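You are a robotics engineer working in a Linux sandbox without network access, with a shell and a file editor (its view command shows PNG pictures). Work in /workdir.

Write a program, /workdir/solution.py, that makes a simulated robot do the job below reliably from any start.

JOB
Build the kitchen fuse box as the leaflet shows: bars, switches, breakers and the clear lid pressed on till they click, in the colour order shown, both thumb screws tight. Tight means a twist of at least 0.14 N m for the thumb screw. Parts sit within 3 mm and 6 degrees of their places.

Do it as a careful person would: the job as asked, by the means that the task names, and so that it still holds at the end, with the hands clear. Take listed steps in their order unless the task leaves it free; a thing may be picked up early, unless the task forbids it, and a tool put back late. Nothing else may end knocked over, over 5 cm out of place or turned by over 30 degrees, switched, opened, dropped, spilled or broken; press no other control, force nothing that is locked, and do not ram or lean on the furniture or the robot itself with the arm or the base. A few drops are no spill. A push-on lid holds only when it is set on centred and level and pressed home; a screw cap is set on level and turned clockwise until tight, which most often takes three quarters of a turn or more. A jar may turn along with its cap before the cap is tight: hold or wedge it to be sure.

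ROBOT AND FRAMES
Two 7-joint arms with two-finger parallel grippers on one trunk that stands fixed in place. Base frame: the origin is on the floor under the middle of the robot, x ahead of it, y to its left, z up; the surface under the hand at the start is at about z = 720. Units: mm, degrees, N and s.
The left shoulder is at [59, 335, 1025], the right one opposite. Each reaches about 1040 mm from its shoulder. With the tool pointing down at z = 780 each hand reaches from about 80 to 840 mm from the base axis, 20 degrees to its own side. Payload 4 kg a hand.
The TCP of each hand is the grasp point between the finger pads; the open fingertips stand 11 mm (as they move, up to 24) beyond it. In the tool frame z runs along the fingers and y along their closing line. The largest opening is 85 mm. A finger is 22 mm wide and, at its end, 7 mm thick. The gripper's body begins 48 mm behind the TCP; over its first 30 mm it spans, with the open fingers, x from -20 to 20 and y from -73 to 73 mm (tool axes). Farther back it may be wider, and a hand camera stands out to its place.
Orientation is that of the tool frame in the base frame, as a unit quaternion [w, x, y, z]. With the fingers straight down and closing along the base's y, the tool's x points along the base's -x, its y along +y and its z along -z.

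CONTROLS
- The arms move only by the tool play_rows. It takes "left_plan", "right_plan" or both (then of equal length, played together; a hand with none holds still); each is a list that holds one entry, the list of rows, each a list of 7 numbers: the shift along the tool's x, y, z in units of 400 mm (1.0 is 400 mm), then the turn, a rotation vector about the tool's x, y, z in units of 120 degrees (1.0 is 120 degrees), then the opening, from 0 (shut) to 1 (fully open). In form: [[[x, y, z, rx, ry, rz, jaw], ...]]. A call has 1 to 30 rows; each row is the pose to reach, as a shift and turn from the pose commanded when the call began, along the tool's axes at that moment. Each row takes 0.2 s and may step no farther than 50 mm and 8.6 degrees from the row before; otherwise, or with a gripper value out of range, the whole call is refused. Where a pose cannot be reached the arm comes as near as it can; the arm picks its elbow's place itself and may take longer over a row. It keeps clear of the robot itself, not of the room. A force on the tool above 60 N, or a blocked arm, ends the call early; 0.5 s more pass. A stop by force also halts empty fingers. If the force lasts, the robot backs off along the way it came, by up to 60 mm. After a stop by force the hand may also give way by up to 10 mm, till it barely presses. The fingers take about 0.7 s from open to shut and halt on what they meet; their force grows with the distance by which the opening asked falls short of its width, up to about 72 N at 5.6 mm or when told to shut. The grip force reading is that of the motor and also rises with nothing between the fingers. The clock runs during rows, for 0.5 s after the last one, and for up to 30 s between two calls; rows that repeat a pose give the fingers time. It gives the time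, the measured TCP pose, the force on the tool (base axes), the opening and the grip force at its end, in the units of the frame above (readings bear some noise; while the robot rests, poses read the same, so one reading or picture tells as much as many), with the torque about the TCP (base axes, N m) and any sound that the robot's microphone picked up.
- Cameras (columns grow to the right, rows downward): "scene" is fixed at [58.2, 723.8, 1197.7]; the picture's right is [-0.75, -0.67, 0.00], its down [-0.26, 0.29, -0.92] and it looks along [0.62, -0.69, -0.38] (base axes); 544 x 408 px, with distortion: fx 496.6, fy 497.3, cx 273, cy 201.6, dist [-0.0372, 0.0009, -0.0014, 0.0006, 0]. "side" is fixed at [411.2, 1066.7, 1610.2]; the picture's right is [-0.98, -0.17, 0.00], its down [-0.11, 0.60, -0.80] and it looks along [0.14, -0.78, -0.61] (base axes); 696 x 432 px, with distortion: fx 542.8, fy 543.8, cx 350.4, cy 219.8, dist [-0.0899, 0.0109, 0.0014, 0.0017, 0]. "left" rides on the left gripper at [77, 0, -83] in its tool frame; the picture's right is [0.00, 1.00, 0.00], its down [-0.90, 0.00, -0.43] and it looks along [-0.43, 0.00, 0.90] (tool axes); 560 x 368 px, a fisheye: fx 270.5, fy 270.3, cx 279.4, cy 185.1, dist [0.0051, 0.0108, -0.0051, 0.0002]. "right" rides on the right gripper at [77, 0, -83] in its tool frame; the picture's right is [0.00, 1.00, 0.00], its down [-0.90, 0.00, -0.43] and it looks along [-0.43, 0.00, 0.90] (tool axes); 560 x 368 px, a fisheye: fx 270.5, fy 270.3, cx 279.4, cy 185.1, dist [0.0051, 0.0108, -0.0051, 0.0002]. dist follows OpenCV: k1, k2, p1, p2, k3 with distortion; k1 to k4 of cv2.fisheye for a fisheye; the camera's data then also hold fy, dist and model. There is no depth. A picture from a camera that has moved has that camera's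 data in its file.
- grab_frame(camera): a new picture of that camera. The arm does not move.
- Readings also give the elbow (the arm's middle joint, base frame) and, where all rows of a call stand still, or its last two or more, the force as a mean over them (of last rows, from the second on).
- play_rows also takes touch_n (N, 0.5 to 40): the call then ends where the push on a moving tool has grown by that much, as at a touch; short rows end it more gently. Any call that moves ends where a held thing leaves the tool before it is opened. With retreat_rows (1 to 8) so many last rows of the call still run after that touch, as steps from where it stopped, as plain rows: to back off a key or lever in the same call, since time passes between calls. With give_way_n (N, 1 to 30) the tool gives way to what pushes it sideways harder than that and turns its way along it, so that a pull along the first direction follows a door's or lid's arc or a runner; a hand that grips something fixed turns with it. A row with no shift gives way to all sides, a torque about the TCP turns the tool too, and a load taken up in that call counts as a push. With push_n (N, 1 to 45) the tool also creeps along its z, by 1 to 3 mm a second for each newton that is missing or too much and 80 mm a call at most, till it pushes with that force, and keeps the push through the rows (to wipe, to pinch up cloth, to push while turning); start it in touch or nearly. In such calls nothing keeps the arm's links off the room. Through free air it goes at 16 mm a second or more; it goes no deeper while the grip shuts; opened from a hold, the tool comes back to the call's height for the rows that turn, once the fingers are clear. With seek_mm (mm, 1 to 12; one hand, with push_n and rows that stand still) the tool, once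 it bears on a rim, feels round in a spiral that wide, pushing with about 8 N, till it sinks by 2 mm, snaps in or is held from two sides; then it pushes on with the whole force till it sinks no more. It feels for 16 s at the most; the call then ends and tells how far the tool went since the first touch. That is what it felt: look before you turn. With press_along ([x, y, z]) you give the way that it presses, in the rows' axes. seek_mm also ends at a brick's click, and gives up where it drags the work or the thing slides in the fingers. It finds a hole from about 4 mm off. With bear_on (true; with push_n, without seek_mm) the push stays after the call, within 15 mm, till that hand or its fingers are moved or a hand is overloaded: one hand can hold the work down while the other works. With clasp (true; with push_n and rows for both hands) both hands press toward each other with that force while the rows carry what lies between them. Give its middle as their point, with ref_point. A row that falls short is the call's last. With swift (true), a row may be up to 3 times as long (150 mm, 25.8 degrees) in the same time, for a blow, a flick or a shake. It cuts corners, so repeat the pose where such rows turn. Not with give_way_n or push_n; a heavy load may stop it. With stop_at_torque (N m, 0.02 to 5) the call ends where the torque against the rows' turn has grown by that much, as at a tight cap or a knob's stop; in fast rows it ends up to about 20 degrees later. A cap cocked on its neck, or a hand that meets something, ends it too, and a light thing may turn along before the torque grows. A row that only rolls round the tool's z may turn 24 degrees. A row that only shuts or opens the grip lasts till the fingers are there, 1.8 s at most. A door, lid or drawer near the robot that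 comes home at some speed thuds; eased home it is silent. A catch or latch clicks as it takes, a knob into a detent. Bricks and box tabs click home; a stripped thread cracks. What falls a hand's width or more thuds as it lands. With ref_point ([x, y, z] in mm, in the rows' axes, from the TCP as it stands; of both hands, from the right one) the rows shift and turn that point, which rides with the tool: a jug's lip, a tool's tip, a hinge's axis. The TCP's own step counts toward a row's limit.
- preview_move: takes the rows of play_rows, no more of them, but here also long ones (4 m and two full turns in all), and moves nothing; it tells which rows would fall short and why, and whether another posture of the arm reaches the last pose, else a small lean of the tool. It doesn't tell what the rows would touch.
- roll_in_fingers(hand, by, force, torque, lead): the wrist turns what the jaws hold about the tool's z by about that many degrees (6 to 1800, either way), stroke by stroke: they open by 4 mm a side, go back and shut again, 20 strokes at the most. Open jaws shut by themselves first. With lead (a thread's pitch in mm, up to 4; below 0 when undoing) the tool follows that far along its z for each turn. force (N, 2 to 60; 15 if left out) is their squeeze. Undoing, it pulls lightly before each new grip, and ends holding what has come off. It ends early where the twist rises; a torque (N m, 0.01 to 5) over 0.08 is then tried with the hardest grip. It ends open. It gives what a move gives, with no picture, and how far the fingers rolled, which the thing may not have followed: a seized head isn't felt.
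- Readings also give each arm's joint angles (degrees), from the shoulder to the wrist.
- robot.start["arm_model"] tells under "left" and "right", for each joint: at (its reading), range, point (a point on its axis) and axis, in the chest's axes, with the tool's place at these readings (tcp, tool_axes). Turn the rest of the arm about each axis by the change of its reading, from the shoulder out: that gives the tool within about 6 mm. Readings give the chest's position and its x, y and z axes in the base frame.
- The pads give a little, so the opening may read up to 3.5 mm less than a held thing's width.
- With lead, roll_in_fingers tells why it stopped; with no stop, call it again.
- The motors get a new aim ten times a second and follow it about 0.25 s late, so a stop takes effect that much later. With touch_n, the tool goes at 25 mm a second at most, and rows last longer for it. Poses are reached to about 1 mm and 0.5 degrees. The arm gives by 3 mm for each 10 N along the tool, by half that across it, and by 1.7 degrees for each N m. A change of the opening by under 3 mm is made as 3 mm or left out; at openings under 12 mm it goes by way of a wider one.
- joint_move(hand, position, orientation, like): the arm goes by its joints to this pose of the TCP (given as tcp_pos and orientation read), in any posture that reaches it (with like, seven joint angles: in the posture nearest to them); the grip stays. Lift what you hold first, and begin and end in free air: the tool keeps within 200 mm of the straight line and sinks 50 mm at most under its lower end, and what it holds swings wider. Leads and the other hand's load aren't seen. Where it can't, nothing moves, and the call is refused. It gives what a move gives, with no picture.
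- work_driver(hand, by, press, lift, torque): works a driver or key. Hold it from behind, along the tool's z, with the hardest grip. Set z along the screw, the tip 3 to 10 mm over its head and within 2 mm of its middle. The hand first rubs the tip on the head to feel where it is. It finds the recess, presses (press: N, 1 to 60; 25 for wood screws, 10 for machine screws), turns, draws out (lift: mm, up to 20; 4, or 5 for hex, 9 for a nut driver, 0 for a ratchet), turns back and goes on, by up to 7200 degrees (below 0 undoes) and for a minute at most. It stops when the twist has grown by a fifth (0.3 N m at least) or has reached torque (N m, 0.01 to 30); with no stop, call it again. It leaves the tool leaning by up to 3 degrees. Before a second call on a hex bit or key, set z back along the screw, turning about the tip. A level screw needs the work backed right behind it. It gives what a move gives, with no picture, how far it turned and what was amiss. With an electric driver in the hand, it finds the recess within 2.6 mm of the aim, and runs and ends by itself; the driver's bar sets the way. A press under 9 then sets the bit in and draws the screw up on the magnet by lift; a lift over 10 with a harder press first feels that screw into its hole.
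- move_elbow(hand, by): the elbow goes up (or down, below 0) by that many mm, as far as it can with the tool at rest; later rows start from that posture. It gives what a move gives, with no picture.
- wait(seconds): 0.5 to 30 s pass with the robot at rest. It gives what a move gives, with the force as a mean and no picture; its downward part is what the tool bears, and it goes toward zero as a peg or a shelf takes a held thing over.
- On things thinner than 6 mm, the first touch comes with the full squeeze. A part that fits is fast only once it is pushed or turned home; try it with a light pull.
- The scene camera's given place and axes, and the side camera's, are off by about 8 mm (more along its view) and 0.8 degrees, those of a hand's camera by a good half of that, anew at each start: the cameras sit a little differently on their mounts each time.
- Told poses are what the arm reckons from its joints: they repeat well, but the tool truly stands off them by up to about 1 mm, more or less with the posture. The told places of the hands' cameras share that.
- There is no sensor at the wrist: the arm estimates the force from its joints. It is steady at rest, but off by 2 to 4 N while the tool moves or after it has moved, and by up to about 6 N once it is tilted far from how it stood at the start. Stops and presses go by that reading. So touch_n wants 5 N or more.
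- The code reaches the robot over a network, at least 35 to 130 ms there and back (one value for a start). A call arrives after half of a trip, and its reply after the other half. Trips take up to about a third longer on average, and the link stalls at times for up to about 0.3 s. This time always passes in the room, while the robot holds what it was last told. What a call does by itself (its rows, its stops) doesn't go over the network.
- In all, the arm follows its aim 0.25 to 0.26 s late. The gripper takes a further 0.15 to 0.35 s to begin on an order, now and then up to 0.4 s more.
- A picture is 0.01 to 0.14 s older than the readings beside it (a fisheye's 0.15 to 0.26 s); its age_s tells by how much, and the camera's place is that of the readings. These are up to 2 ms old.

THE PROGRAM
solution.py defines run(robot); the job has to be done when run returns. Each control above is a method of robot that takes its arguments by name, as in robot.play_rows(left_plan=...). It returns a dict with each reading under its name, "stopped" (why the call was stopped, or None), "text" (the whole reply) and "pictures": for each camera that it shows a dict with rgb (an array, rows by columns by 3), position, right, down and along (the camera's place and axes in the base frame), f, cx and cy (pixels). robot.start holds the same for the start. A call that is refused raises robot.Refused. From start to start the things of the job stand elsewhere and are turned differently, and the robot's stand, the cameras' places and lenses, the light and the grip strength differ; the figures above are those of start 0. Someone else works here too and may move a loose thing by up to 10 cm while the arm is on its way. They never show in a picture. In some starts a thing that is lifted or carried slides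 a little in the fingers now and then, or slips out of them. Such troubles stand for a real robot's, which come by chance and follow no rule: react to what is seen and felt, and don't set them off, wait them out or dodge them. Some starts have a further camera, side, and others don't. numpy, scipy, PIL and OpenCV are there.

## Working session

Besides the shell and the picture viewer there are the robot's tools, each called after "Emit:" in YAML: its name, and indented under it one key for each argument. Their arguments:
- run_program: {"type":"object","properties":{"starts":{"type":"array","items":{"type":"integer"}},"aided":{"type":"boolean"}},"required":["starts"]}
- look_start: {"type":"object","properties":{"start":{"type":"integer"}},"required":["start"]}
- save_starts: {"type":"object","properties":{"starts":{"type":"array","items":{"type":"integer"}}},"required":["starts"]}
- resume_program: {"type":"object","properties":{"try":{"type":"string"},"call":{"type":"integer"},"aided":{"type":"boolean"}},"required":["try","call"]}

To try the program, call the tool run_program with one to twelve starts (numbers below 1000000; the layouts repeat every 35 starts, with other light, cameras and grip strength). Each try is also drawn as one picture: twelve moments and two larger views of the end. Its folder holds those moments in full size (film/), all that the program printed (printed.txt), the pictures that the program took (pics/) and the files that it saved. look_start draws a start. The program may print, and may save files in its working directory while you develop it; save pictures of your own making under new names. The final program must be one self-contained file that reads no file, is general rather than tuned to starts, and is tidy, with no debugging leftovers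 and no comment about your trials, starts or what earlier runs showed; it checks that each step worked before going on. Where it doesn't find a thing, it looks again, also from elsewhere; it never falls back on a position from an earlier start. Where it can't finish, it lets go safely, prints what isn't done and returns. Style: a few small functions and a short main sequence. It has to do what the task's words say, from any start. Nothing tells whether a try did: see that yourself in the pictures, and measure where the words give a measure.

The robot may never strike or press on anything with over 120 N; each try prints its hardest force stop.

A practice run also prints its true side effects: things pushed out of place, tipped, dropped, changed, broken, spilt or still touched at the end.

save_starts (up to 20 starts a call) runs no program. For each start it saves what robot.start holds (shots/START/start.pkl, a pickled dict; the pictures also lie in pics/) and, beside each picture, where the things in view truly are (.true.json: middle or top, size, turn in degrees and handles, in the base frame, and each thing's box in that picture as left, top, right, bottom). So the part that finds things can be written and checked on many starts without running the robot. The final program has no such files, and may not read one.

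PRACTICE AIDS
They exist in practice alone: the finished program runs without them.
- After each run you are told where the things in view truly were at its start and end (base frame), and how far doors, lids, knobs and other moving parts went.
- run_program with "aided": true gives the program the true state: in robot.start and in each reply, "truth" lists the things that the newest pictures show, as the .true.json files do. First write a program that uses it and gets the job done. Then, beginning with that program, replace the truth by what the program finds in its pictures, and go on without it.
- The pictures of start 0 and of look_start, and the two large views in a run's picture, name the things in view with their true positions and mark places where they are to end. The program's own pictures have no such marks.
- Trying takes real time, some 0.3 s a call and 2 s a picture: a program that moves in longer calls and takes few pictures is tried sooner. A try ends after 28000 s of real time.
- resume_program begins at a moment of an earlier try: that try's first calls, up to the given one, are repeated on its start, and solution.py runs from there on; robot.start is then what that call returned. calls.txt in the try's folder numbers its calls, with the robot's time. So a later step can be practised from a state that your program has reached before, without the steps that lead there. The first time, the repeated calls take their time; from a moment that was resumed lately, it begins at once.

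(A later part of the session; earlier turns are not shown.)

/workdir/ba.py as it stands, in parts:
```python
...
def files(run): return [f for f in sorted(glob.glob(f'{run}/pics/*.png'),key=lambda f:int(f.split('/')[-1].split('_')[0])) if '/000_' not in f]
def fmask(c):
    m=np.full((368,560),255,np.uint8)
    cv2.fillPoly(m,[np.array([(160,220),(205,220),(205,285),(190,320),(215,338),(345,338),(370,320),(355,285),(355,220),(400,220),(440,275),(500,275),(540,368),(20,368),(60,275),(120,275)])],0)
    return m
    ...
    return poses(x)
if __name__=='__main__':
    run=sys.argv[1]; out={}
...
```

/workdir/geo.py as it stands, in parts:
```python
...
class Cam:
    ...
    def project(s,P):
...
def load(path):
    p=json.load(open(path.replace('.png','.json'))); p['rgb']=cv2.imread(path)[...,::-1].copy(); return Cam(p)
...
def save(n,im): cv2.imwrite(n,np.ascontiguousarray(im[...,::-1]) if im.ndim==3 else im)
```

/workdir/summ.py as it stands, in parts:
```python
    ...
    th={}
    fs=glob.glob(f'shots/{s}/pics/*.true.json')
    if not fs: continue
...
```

Emit:
run_program:
  starts: [25,26,27,28,29,30,31,32,33,34]
  aided: true

```text
start 25: the program ran to its end; ended at 16 s after 19 calls; force stops 0; side effects: none; picture: runs/009_start25/film.png
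truly, at the start (base frame, mm): cable grommet middle [525.0, 21.0, 746.0], turned 160.0 degrees; cable grommet middle [590.0, 145.0, 746.0], turned -73.0 degrees; cable grommet middle [508.0, -204.0, 725.0], turned 90.0 degrees; busbar middle [592.0, 30.0, 743.0], turned -90.0 degrees; fuse box cover middle [707.0, 293.0, 749.0], turned -90.0 degrees; blue neutral bar middle [557.0, -215.0, 746.0], turned -90.0 degrees; green earth bar middle [566.0, -377.0, 739.0], turned -158.0 degrees; main switch middle [755.0, -175.0, 770.0], turned -90.0 degrees; earth leakage switch middle [653.0, -300.0, 770.0], turned -90.0 degrees; purple breaker middle [755.0, -365.0, 770.0], turned -90.0 degrees; blue breaker middle [653.0, -165.0, 770.0], turned -90.0 degrees; black breaker middle [755.0, -275.0, 770.0], turned -90.0 degrees; black breaker middle [653.0, -235.0, 770.0], turned -90.0 degrees; orange breaker middle [653.0, -365.0, 770.0], turned -90.0 degrees; green breaker middle [755.0, -230.0, 770.0], turned -90.0 degrees; blank module middle [830.0, -321.0, 737.0], turned 0.0 degrees
truly, at the end (base frame, mm): cable grommet middle [525.0, 21.0, 746.0], turned 160.0 degrees; cable grommet middle [590.0, 145.0, 746.0], turned -73.0 degrees; cable grommet middle [508.0, -204.0, 725.0], turned 90.0 degrees; busbar middle [592.0, 30.0, 743.0], turned -90.0 degrees; fuse box cover middle [707.0, 293.0, 749.0], turned -90.0 degrees; blue neutral bar middle [557.0, -215.0, 746.0], turned -90.0 degrees; green earth bar middle [566.0, -377.0, 739.0], turned -158.0 degrees; main switch middle [755.0, -175.0, 770.0], turned -90.0 degrees; earth leakage switch middle [653.0, -300.0, 770.0], turned -90.0 degrees; purple breaker middle [755.0, -365.0, 770.0], turned -90.0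 degrees; blue breaker middle [653.0, -165.0, 770.0], turned -90.0 degrees; black breaker middle [755.0, -275.0, 770.0], turned -90.0 degrees; black breaker middle [653.0, -235.0, 770.0], turned -90.0 degrees; orange breaker middle [653.0, -365.0, 770.0], turned -90.0 degrees; green breaker middle [755.0, -230.0, 770.0], turned -90.0 degrees; blank module middle [830.0, -321.0, 737.0], turned 0.0 degrees

start 26: the program ran to its end; ended at 17 s after 19 calls; force stops 0; side effects: none; picture: runs/009_start26/film.png
truly, at the start (base frame, mm): cable grommet middle [508.0, 45.0, 725.0], turned -90.0 degrees; cable grommet middle [488.0, 174.0, 725.0], turned -115.0 degrees; cable grommet middle [584.0, 113.0, 746.0], turned -7.0 degrees; busbar middle [592.0, -20.0, 743.0], turned -90.0 degrees; fuse box cover middle [740.0, 298.0, 748.0], turned -179.0 degrees; blue neutral bar middle [615.0, -253.0, 739.0], turned -173.0 degrees; green earth bar middle [519.0, -419.0, 738.0], turned 113.0 degrees; main switch middle [755.0, -225.0, 770.0], turned -90.0 degrees; earth leakage switch middle [626.0, -357.0, 750.0], turned 77.0 degrees; purple breaker middle [755.0, -415.0, 770.0], turned -90.0 degrees; blue breaker middle [653.0, -215.0, 770.0], turned -90.0 degrees; black breaker middle [755.0, -325.0, 770.0], turned -90.0 degrees; black breaker middle [653.0, -285.0, 770.0], turned -90.0 degrees; orange breaker middle [653.0, -415.0, 770.0], turned -90.0 degrees; green breaker middle [755.0, -280.0, 770.0], turned -90.0 degrees; blank module middle [755.0, -370.0, 765.0], turned -90.0 degrees
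truly, at the end (base frame, mm): cable grommet middle [508.0, 45.0, 725.0], turned -90.0 degrees; cable grommet middle [488.0, 174.0, 725.0], turned -115.0 degrees; cable grommet middle [584.0, 113.0, 746.0], turned -7.0 degrees; busbar middle [592.0, -20.0, 743.0], turned -90.0 degrees; fuse box cover middle [740.0, 298.0, 748.0], turned -179.0 degrees; blue neutral bar middle [615.0, -253.0, 739.0], turned -173.0 degrees; green earth bar middle [519.0, -419.0, 738.0], turned 113.0 degrees; main switch middle [755.0, -225.0, 770.0], turned -90.0 degrees; earth leakage switch middle [626.0, -357.0, 750.0], turned 77.0 degrees; purple breaker middle [755.0, -415.0, 770.0], turned -90.0 degrees; blue breaker middle [653.0, -215.0, 770.0], turned -90.0 degrees; black breaker middle [755.0, -325.0, 770.0], turned -90.0 degrees; black breaker middle [653.0, -285.0, 770.0], turned -90.0 degrees; orange breaker middle [653.0, -415.0, 770.0], turned -90.0 degrees; green breaker middle [755.0, -280.0, 770.0], turned -90.0 degrees; blank module middle [755.0, -370.0, 765.0], turned -90.0 degrees

start 27: the program ran to its end; ended at 19 s after 19 calls; force stops 0; side effects: none; picture: runs/009_start27/film.png
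truly, at the start (base frame, mm): cable grommet middle [508.0, -17.0, 725.0], turned 90.0 degrees; cable grommet middle [550.0, 105.0, 746.0], turned -136.0 degrees; cable grommet middle [556.0, 46.0, 746.0], turned -86.0 degrees; busbar middle [592.0, -20.0, 743.0], turned -90.0 degrees; fuse box cover middle [707.0, 243.0, 749.0], turned -90.0 degrees; blue neutral bar middle [519.0, -247.0, 738.0], turned 158.0 degrees; green earth bar middle [557.0, -365.0, 746.0], turned -90.0 degrees; main switch middle [755.0, -225.0, 770.0], turned -90.0 degrees; earth leakage switch middle [653.0, -350.0, 770.0], turned -90.0 degrees; purple breaker middle [755.0, -415.0, 770.0], turned -90.0 degrees; blue breaker middle [653.0, -215.0, 770.0], turned -90.0 degrees; black breaker middle [755.0, -325.0, 770.0], turned -90.0 degrees; black breaker middle [653.0, -285.0, 770.0], turned -90.0 degrees; orange breaker middle [653.0, -415.0, 770.0], turned -90.0 degrees; green breaker middle [755.0, -280.0, 770.0], turned -90.0 degrees; blank module middle [833.0, -357.0, 736.0], turned -2.0 degrees
truly, at the end (base frame, mm): cable grommet middle [508.0, -17.0, 725.0], turned 90.0 degrees; cable grommet middle [550.0, 105.0, 746.0], turned -136.0 degrees; cable grommet middle [556.0, 46.0, 746.0], turned -86.0 degrees; busbar middle [592.0, -20.0, 743.0], turned -90.0 degrees; fuse box cover middle [707.0, 243.0, 749.0], turned -90.0 degrees; blue neutral bar middle [519.0, -247.0, 738.0], turned 158.0 degrees; green earth bar middle [557.0, -365.0, 746.0], turned -90.0 degrees; main switch middle [755.0, -225.0, 770.0], turned -90.0 degrees; earth leakage switch middle [653.0, -350.0, 770.0], turned -90.0 degrees; purple breaker middle [755.0, -415.0, 770.0], turned -90.0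 degrees; blue breaker middle [653.0, -215.0, 770.0], turned -90.0 degrees; black breaker middle [755.0, -325.0, 770.0], turned -90.0 degrees; black breaker middle [653.0, -285.0, 770.0], turned -90.0 degrees; orange breaker middle [653.0, -415.0, 770.0], turned -90.0 degrees; green breaker middle [755.0, -280.0, 770.0], turned -90.0 degrees; blank module middle [833.0, -357.0, 736.0], turned -2.0 degrees

start 28: the program ran to its end; ended at 17 s after 19 calls; force stops 0; side effects: none; picture: runs/009_start28/film.png
truly, at the start (base frame, mm): cable grommet middle [540.0, 110.0, 746.0], turned -90.0 degrees; cable grommet middle [576.0, 152.0, 746.0], turned 23.0 degrees; cable grommet middle [529.0, 15.0, 746.0], turned -10.0 degrees; busbar middle [592.0, 30.0, 743.0], turned -90.0 degrees; fuse box cover middle [741.0, 302.0, 749.0], turned -80.0 degrees; blue neutral bar middle [565.0, -253.0, 739.0], turned -125.0 degrees; green earth bar middle [564.0, -354.0, 739.0], turned -150.0 degrees; main switch middle [755.0, -175.0, 770.0], turned -90.0 degrees; earth leakage switch middle [653.0, -300.0, 770.0], turned -90.0 degrees; purple breaker middle [755.0, -365.0, 770.0], turned -90.0 degrees; blue breaker middle [653.0, -165.0, 770.0], turned -90.0 degrees; black breaker middle [755.0, -275.0, 770.0], turned -90.0 degrees; black breaker middle [653.0, -235.0, 770.0], turned -90.0 degrees; orange breaker middle [653.0, -365.0, 770.0], turned -90.0 degrees; green breaker middle [755.0, -230.0, 770.0], turned -90.0 degrees; blank module middle [755.0, -320.0, 765.0], turned -90.0 degrees
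truly, at the end (base frame, mm): cable grommet middle [540.0, 110.0, 746.0], turned -90.0 degrees; cable grommet middle [576.0, 152.0, 746.0], turned 23.0 degrees; cable grommet middle [529.0, 15.0, 746.0], turned -10.0 degrees; busbar middle [592.0, 30.0, 743.0], turned -90.0 degrees; fuse box cover middle [741.0, 302.0, 749.0], turned -80.0 degrees; blue neutral bar middle [565.0, -253.0, 739.0], turned -125.0 degrees; green earth bar middle [564.0, -354.0, 739.0], turned -150.0 degrees; main switch middle [755.0, -175.0, 770.0], turned -90.0 degrees; earth leakage switch middle [653.0, -300.0, 770.0], turned -90.0 degrees; purple breaker middle [755.0, -365.0, 770.0], turned -90.0 degrees; blue breaker middle [653.0, -165.0, 770.0], turned -90.0 degrees; black breaker middle [755.0, -275.0, 770.0], turned -90.0 degrees; black breaker middle [653.0, -235.0, 770.0], turned -90.0 degrees; orange breaker middle [653.0, -365.0, 770.0], turned -90.0 degrees; green breaker middle [755.0, -230.0, 770.0], turned -90.0 degrees; blank module middle [755.0, -320.0, 765.0], turned -90.0 degrees

start 29: the program ran to its end; ended at 16 s after 19 calls; force stops 0; side effects: none; picture: runs/009_start29/film.png
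truly, at the start (base frame, mm): cable grommet middle [487.0, 102.0, 725.0], turned 116.0 degrees; cable grommet middle [569.0, 149.0, 746.0], turned -111.0 degrees; cable grommet middle [494.0, -19.0, 725.0], turned 112.0 degrees; busbar middle [592.0, 30.0, 743.0], turned -90.0 degrees; fuse box cover middle [707.0, 293.0, 749.0], turned -90.0 degrees; blue neutral bar middle [557.0, -215.0, 746.0], turned -90.0 degrees; green earth bar middle [518.0, -294.0, 738.0], turned 16.0 degrees; main switch middle [755.0, -175.0, 770.0], turned -90.0 degrees; earth leakage switch middle [559.0, -405.0, 750.0], turned -106.0 degrees; purple breaker middle [755.0, -365.0, 770.0], turned -90.0 degrees; blue breaker middle [653.0, -165.0, 770.0], turned -90.0 degrees; black breaker middle [755.0, -275.0, 770.0], turned -90.0 degrees; black breaker middle [653.0, -235.0, 770.0], turned -90.0 degrees; orange breaker middle [653.0, -365.0, 770.0], turned -90.0 degrees; green breaker middle [755.0, -230.0, 770.0], turned -90.0 degrees; blank module middle [755.0, -320.0, 765.0], turned -90.0 degrees
truly, at the end (base frame, mm): cable grommet middle [487.0, 102.0, 725.0], turned 116.0 degrees; cable grommet middle [569.0, 149.0, 746.0], turned -111.0 degrees; cable grommet middle [494.0, -19.0, 725.0], turned 112.0 degrees; busbar middle [592.0, 30.0, 743.0], turned -90.0 degrees; fuse box cover middle [707.0, 293.0, 749.0], turned -90.0 degrees; blue neutral bar middle [557.0, -215.0, 746.0], turned -90.0 degrees; green earth bar middle [518.0, -294.0, 738.0], turned 16.0 degrees; main switch middle [755.0, -175.0, 770.0], turned -90.0 degrees; earth leakage switch middle [559.0, -405.0, 750.0], turned -106.0 degrees; purple breaker middle [755.0, -365.0, 770.0], turned -90.0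 degrees; blue breaker middle [653.0, -165.0, 770.0], turned -90.0 degrees; black breaker middle [755.0, -275.0, 770.0], turned -90.0 degrees; black breaker middle [653.0, -235.0, 770.0], turned -90.0 degrees; orange breaker middle [653.0, -365.0, 770.0], turned -90.0 degrees; green breaker middle [755.0, -230.0, 770.0], turned -90.0 degrees; blank module middle [755.0, -320.0, 765.0], turned -90.0 degrees

start 30: the program ran to its end; ended at 18 s after 19 calls; force stops 0; side effects: none; picture: runs/009_start30/film.png
truly, at the start (base frame, mm): cable grommet middle [540.0, 110.0, 746.0], turned -90.0 degrees; cable grommet middle [594.0, 149.0, 746.0], turned -50.0 degrees; cable grommet middle [540.0, -18.0, 746.0], turned -90.0 degrees; busbar middle [592.0, 30.0, 743.0], turned -90.0 degrees; fuse box cover middle [707.0, 293.0, 749.0], turned -90.0 degrees; blue neutral bar middle [550.0, -240.0, 739.0], turned 101.0 degrees; green earth bar middle [665.0, -398.0, 739.0], turned 174.0 degrees; main switch middle [755.0, -175.0, 770.0], turned -90.0 degrees; earth leakage switch middle [653.0, -300.0, 770.0], turned -90.0 degrees; purple breaker middle [755.0, -365.0, 770.0], turned -90.0 degrees; blue breaker middle [653.0, -165.0, 770.0], turned -90.0 degrees; black breaker middle [755.0, -275.0, 770.0], turned -90.0 degrees; black breaker middle [653.0, -235.0, 770.0], turned -90.0 degrees; orange breaker middle [653.0, -365.0, 770.0], turned -90.0 degrees; green breaker middle [755.0, -230.0, 770.0], turned -90.0 degrees; blank module middle [755.0, -320.0, 765.0], turned -90.0 degrees
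truly, at the end (base frame, mm): cable grommet middle [540.0, 110.0, 746.0], turned -90.0 degrees; cable grommet middle [594.0, 149.0, 746.0], turned -50.0 degrees; cable grommet middle [540.0, -18.0, 746.0], turned -90.0 degrees; busbar middle [592.0, 30.0, 743.0], turned -90.0 degrees; fuse box cover middle [707.0, 293.0, 749.0], turned -90.0 degrees; blue neutral bar middle [550.0, -240.0, 739.0], turned 101.0 degrees; green earth bar middle [665.0, -398.0, 739.0], turned 174.0 degrees; main switch middle [755.0, -175.0, 770.0], turned -90.0 degrees; earth leakage switch middle [653.0, -300.0, 770.0], turned -90.0 degrees; purple breaker middle [755.0, -365.0, 770.0], turned -90.0 degrees; blue breaker middle [653.0, -165.0, 770.0], turned -90.0 degrees; black breaker middle [755.0, -275.0, 770.0], turned -90.0 degrees; black breaker middle [653.0, -235.0, 770.0], turned -90.0 degrees; orange breaker middle [653.0, -365.0, 770.0], turned -90.0 degrees; green breaker middle [755.0, -230.0, 770.0], turned -90.0 degrees; blank module middle [755.0, -320.0, 765.0], turned -90.0 degrees

start 31: the program ran to its end; ended at 16 s after 19 calls; force stops 0; side effects: none; picture: runs/009_start31/film.png
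truly, at the start (base frame, mm): cable grommet middle [574.0, 39.0, 746.0], turned 76.0 degrees; cable grommet middle [540.0, -54.0, 746.0], turned -90.0 degrees; cable grommet middle [540.0, -118.0, 746.0], turned -90.0 degrees; busbar middle [592.0, -70.0, 743.0], turned -90.0 degrees; fuse box cover middle [733.0, 200.0, 749.0], turned 180.0 degrees; blue neutral bar middle [557.0, -315.0, 746.0], turned -90.0 degrees; green earth bar middle [566.0, -446.0, 739.0], turned -79.0 degrees; main switch middle [755.0, -275.0, 770.0], turned -90.0 degrees; earth leakage switch middle [653.0, -387.0, 750.0], turned 75.0 degrees; purple breaker middle [755.0, -465.0, 770.0], turned -90.0 degrees; blue breaker middle [653.0, -265.0, 770.0], turned -90.0 degrees; black breaker middle [755.0, -375.0, 770.0], turned -90.0 degrees; black breaker middle [653.0, -335.0, 770.0], turned -90.0 degrees; orange breaker middle [653.0, -465.0, 770.0], turned -90.0 degrees; green breaker middle [755.0, -330.0, 770.0], turned -90.0 degrees; blank module middle [755.0, -420.0, 765.0], turned -90.0 degrees
truly, at the end (base frame, mm): cable grommet middle [574.0, 39.0, 746.0], turned 76.0 degrees; cable grommet middle [540.0, -54.0, 746.0], turned -90.0 degrees; cable grommet middle [540.0, -118.0, 746.0], turned -90.0 degrees; busbar middle [592.0, -70.0, 743.0], turned -90.0 degrees; fuse box cover middle [733.0, 200.0, 749.0], turned 180.0 degrees; blue neutral bar middle [557.0, -315.0, 746.0], turned -90.0 degrees; green earth bar middle [566.0, -446.0, 739.0], turned -79.0 degrees; main switch middle [755.0, -275.0, 770.0], turned -90.0 degrees; earth leakage switch middle [653.0, -387.0, 750.0], turned 75.0 degrees; purple breaker middle [755.0, -465.0, 770.0], turned -90.0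 degrees; blue breaker middle [653.0, -265.0, 770.0], turned -90.0 degrees; black breaker middle [755.0, -375.0, 770.0], turned -90.0 degrees; black breaker middle [653.0, -335.0, 770.0], turned -90.0 degrees; orange breaker middle [653.0, -465.0, 770.0], turned -90.0 degrees; green breaker middle [755.0, -330.0, 770.0], turned -90.0 degrees; blank module middle [755.0, -420.0, 765.0], turned -90.0 degrees

start 32: the program ran to its end; ended at 18 s after 19 calls; force stops 0; side effects: none; picture: runs/009_start32/film.png
truly, at the start (base frame, mm): cable grommet middle [540.0, 110.0, 746.0], turned -90.0 degrees; cable grommet middle [540.0, 46.0, 746.0], turned -90.0 degrees; cable grommet middle [546.0, 160.0, 746.0], turned 49.0 degrees; busbar middle [592.0, 30.0, 743.0], turned -90.0 degrees; fuse box cover middle [707.0, 293.0, 749.0], turned -90.0 degrees; blue neutral bar middle [525.0, -140.0, 739.0], turned -85.0 degrees; green earth bar middle [531.0, -287.0, 739.0], turned -137.0 degrees; main switch middle [755.0, -175.0, 770.0], turned -90.0 degrees; earth leakage switch middle [653.0, -300.0, 770.0], turned -90.0 degrees; purple breaker middle [755.0, -365.0, 770.0], turned -90.0 degrees; blue breaker middle [653.0, -165.0, 770.0], turned -90.0 degrees; black breaker middle [755.0, -275.0, 770.0], turned -90.0 degrees; black breaker middle [653.0, -235.0, 770.0], turned -90.0 degrees; orange breaker middle [653.0, -365.0, 770.0], turned -90.0 degrees; green breaker middle [755.0, -230.0, 770.0], turned -90.0 degrees; blank module middle [820.0, -323.0, 738.0], turned 0.0 degrees
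truly, at the end (base frame, mm): cable grommet middle [540.0, 110.0, 746.0], turned -90.0 degrees; cable grommet middle [540.0, 46.0, 746.0], turned -90.0 degrees; cable grommet middle [546.0, 160.0, 746.0], turned 49.0 degrees; busbar middle [592.0, 30.0, 743.0], turned -90.0 degrees; fuse box cover middle [707.0, 293.0, 749.0], turned -90.0 degrees; blue neutral bar middle [525.0, -140.0, 739.0], turned -85.0 degrees; green earth bar middle [531.0, -287.0, 739.0], turned -137.0 degrees; main switch middle [755.0, -175.0, 770.0], turned -90.0 degrees; earth leakage switch middle [653.0, -300.0, 770.0], turned -90.0 degrees; purple breaker middle [755.0, -365.0, 770.0], turned -90.0 degrees; blue breaker middle [653.0, -165.0, 770.0], turned -90.0 degrees; black breaker middle [755.0, -275.0, 770.0], turned -90.0 degrees; black breaker middle [653.0, -235.0, 770.0], turned -90.0 degrees; orange breaker middle [653.0, -365.0, 770.0], turned -90.0 degrees; green breaker middle [755.0, -230.0, 770.0], turned -90.0 degrees; blank module middle [820.0, -323.0, 738.0], turned 0.0 degrees

start 33: the program ran to its end; ended at 16 s after 19 calls; force stops 0; side effects: none; picture: runs/009_start33/film.png
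truly, at the start (base frame, mm): cable grommet middle [545.0, 143.0, 746.0], turned -24.0 degrees; cable grommet middle [540.0, 46.0, 746.0], turned -90.0 degrees; cable grommet middle [540.0, -18.0, 746.0], turned -90.0 degrees; busbar middle [592.0, 30.0, 743.0], turned -90.0 degrees; fuse box cover middle [707.0, 293.0, 749.0], turned -90.0 degrees; blue neutral bar middle [509.0, -152.0, 732.0], turned 92.0 degrees; green earth bar middle [510.0, -369.0, 732.0], turned -90.0 degrees; main switch middle [755.0, -175.0, 770.0], turned -90.0 degrees; earth leakage switch middle [558.0, -280.0, 750.0], turned -81.0 degrees; purple breaker middle [755.0, -365.0, 770.0], turned -90.0 degrees; blue breaker middle [653.0, -165.0, 770.0], turned -90.0 degrees; black breaker middle [755.0, -275.0, 770.0], turned -90.0 degrees; black breaker middle [653.0, -235.0, 770.0], turned -90.0 degrees; orange breaker middle [653.0, -365.0, 770.0], turned -90.0 degrees; green breaker middle [755.0, -230.0, 770.0], turned -90.0 degrees; blank module middle [835.0, -343.0, 736.0], turned 0.0 degrees
truly, at the end (base frame, mm): cable grommet middle [545.0, 143.0, 746.0], turned -24.0 degrees; cable grommet middle [540.0, 46.0, 746.0], turned -90.0 degrees; cable grommet middle [540.0, -18.0, 746.0], turned -90.0 degrees; busbar middle [592.0, 30.0, 743.0], turned -90.0 degrees; fuse box cover middle [707.0, 293.0, 749.0], turned -90.0 degrees; blue neutral bar middle [509.0, -152.0, 732.0], turned 92.0 degrees; green earth bar middle [510.0, -369.0, 732.0], turned -90.0 degrees; main switch middle [755.0, -175.0, 770.0], turned -90.0 degrees; earth leakage switch middle [558.0, -280.0, 750.0], turned -81.0 degrees; purple breaker middle [755.0, -365.0, 770.0], turned -90.0 degrees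; blue breaker middle [653.0, -165.0, 770.0], turned -90.0 degrees; black breaker middle [755.0, -275.0, 770.0], turned -90.0 degrees; black breaker middle [653.0, -235.0, 770.0], turned -90.0 degrees; orange breaker middle [653.0, -365.0, 770.0], turned -90.0 degrees; green breaker middle [755.0, -230.0, 770.0], turned -90.0 degrees; blank module middle [835.0, -343.0, 736.0], turned 0.0 degrees

start 34: the program ran to its end; ended at 17 s after 19 calls; force stops 0; side effects: none; picture: runs/009_start34/film.png
truly, at the start (base frame, mm): cable grommet middle [524.0, 154.0, 746.0], turned -168.0 degrees; cable grommet middle [584.0, 134.0, 746.0], turned -15.0 degrees; cable grommet middle [540.0, -18.0, 746.0], turned -90.0 degrees; busbar middle [592.0, 30.0, 743.0], turned -90.0 degrees; fuse box cover middle [707.0, 293.0, 749.0], turned -90.0 degrees; blue neutral bar middle [553.0, -242.0, 739.0], turned 119.0 degrees; green earth bar middle [677.0, -418.0, 731.0], turned -178.0 degrees; main switch middle [755.0, -175.0, 770.0], turned -90.0 degrees; earth leakage switch middle [653.0, -300.0, 770.0], turned -90.0 degrees; purple breaker middle [755.0, -365.0, 770.0], turned -90.0 degrees; blue breaker middle [653.0, -165.0, 770.0], turned -90.0 degrees; black breaker middle [755.0, -275.0, 770.0], turned -90.0 degrees; black breaker middle [653.0, -235.0, 770.0], turned -90.0 degrees; orange breaker middle [653.0, -365.0, 770.0], turned -90.0 degrees; green breaker middle [755.0, -230.0, 770.0], turned -90.0 degrees; blank module middle [526.0, -340.0, 741.0], turned -179.0 degrees
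truly, at the end (base frame, mm): cable grommet middle [524.0, 154.0, 746.0], turned -168.0 degrees; cable grommet middle [584.0, 134.0, 746.0], turned -15.0 degrees; cable grommet middle [540.0, -18.0, 746.0], turned -90.0 degrees; busbar middle [592.0, 30.0, 743.0], turned -90.0 degrees; fuse box cover middle [707.0, 293.0, 749.0], turned -90.0 degrees; blue neutral bar middle [553.0, -242.0, 739.0], turned 119.0 degrees; green earth bar middle [677.0, -418.0, 731.0], turned -178.0 degrees; main switch middle [755.0, -175.0, 770.0], turned -90.0 degrees; earth leakage switch middle [653.0, -300.0, 770.0], turned -90.0 degrees; purple breaker middle [755.0, -365.0, 770.0], turned -90.0 degrees; blue breaker middle [653.0, -165.0, 770.0], turned -90.0 degrees; black breaker middle [755.0, -275.0, 770.0], turned -90.0 degrees; black breaker middle [653.0, -235.0, 770.0], turned -90.0 degrees; orange breaker middle [653.0, -365.0, 770.0], turned -90.0 degrees; green breaker middle [755.0, -230.0, 770.0], turned -90.0 degrees; blank module middle [526.0, -340.0, 741.0], turned -179.0 degrees
```

```bash
cd /workdir; cat > ortho.py <<'E'
from geo import *
from ba import files,fmask
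import glob,sys
def rundir(s): return [d for d in glob.glob(f'runs/00[6-9]_start{s}')][0]
def truth(s):
    th={}
    for f in glob.glob(f'shots/{s}/pics/*.true.json'):
        for t in json.load(open(f))['things']: th[(t['name'],tuple(t['centre']))]=t
    return list(th.values())
def y0of(s): return [t for t in truth(s) if t['name']=='busbar'][0]['centre'][1]-20
def ortho(s,res=1.1):
    y0=y0of(s); cs=[load(f) for f in files(rundir(s))]
    u,v=np.meshgrid(np.arange(0,1000,res),np.arange(0,460,res)); P=np.stack([900-v,y0+510-u,0*u+738],-1)
    best=np.full(u.shape,1e9); out=np.zeros(u.shape+(3,),np.uint8)
    for c in cs:
        m=c.project(P).astype(np.float32); ok=cv2.remap(fmask(c),m[...,0],m[...,1],cv2.INTER_NEAREST)>0
        d=np.linalg.norm(P-c.pos,axis=-1)+(~ok)*1e4; im=cv2.remap(c.rgb,m[...,0],m[...,1],cv2.INTER_CUBIC)
        out[d<best]=im[d<best]; best=np.minimum(best,d)
    cv2.putText(out,str(s),(5,25),0,0.9,(0,255,255),2); return out
if __name__=='__main__':
    ims=[ortho(int(s)) for s in sys.argv[1:]]
    if len(ims)%2: ims.append(ims[0]*0)
    save('v/a.png',np.vstack([np.hstack(ims[i:i+2]) for i in range(0,len(ims),2)]))
E
python3 ortho.py 9 10 12 14 18 22 23 26 31 33; python3 - <<'E'
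from ortho import *
for s in range(35):
    for t in truth(s):
        if ('module' in t['name'] or 'switch' in t['name']) and t['tilt']!=0: print(s,t['name'][:5],t['tilt'],t['foot_top_z'],end='; ')
        if 'screw' in t['name']: print(t)
E
```

```text
2 blank 90 [732.0, 750.0]; 3 earth 90 [732.0, 768.0]; 3 blank 102 [718.0, 756.0]; 4 earth 90 [732.0, 768.0]; 6 blank 103 [718.0, 757.0]; 8 earth 90 [732.0, 768.0]; 8 blank 77 [720.0, 752.0]; 9 earth 90 [732.0, 768.0]; 11 earth 90 [732.0, 768.0]; 12 earth 99 [717.0, 772.0]; 14 earth 90 [732.0, 768.0]; 16 blank 100 [719.0, 753.0]; 17 earth 90 [732.0, 768.0]; 18 blank 90 [732.0, 750.0]; {'name': 'thumb screw', 'centre': [820.0, -121.0, 730.0], 'size': [20.0, 20.0, 30.0], 'yaw': 4.0, 'tilt': 90, 'foot_top_z': [720.0, 740.0]}
20 earth 90 [732.0, 768.0]; 20 blank 90 [732.0, 750.0]; 22 earth 90 [732.0, 768.0]; 22 blank 105 [719.0, 756.0]; 24 blank 90 [732.0, 750.0]; 25 blank 96 [718.0, 755.0]; 26 earth 90 [732.0, 768.0]; 27 blank 77 [720.0, 752.0]; 29 earth 90 [732.0, 768.0]; 31 earth 90 [732.0, 768.0]; 32 blank 103 [718.0, 758.0]; 33 earth 90 [732.0, 768.0]; 33 blank 99 [718.0, 754.0]; 34 blank 90 [732.0, 750.0]; 
```

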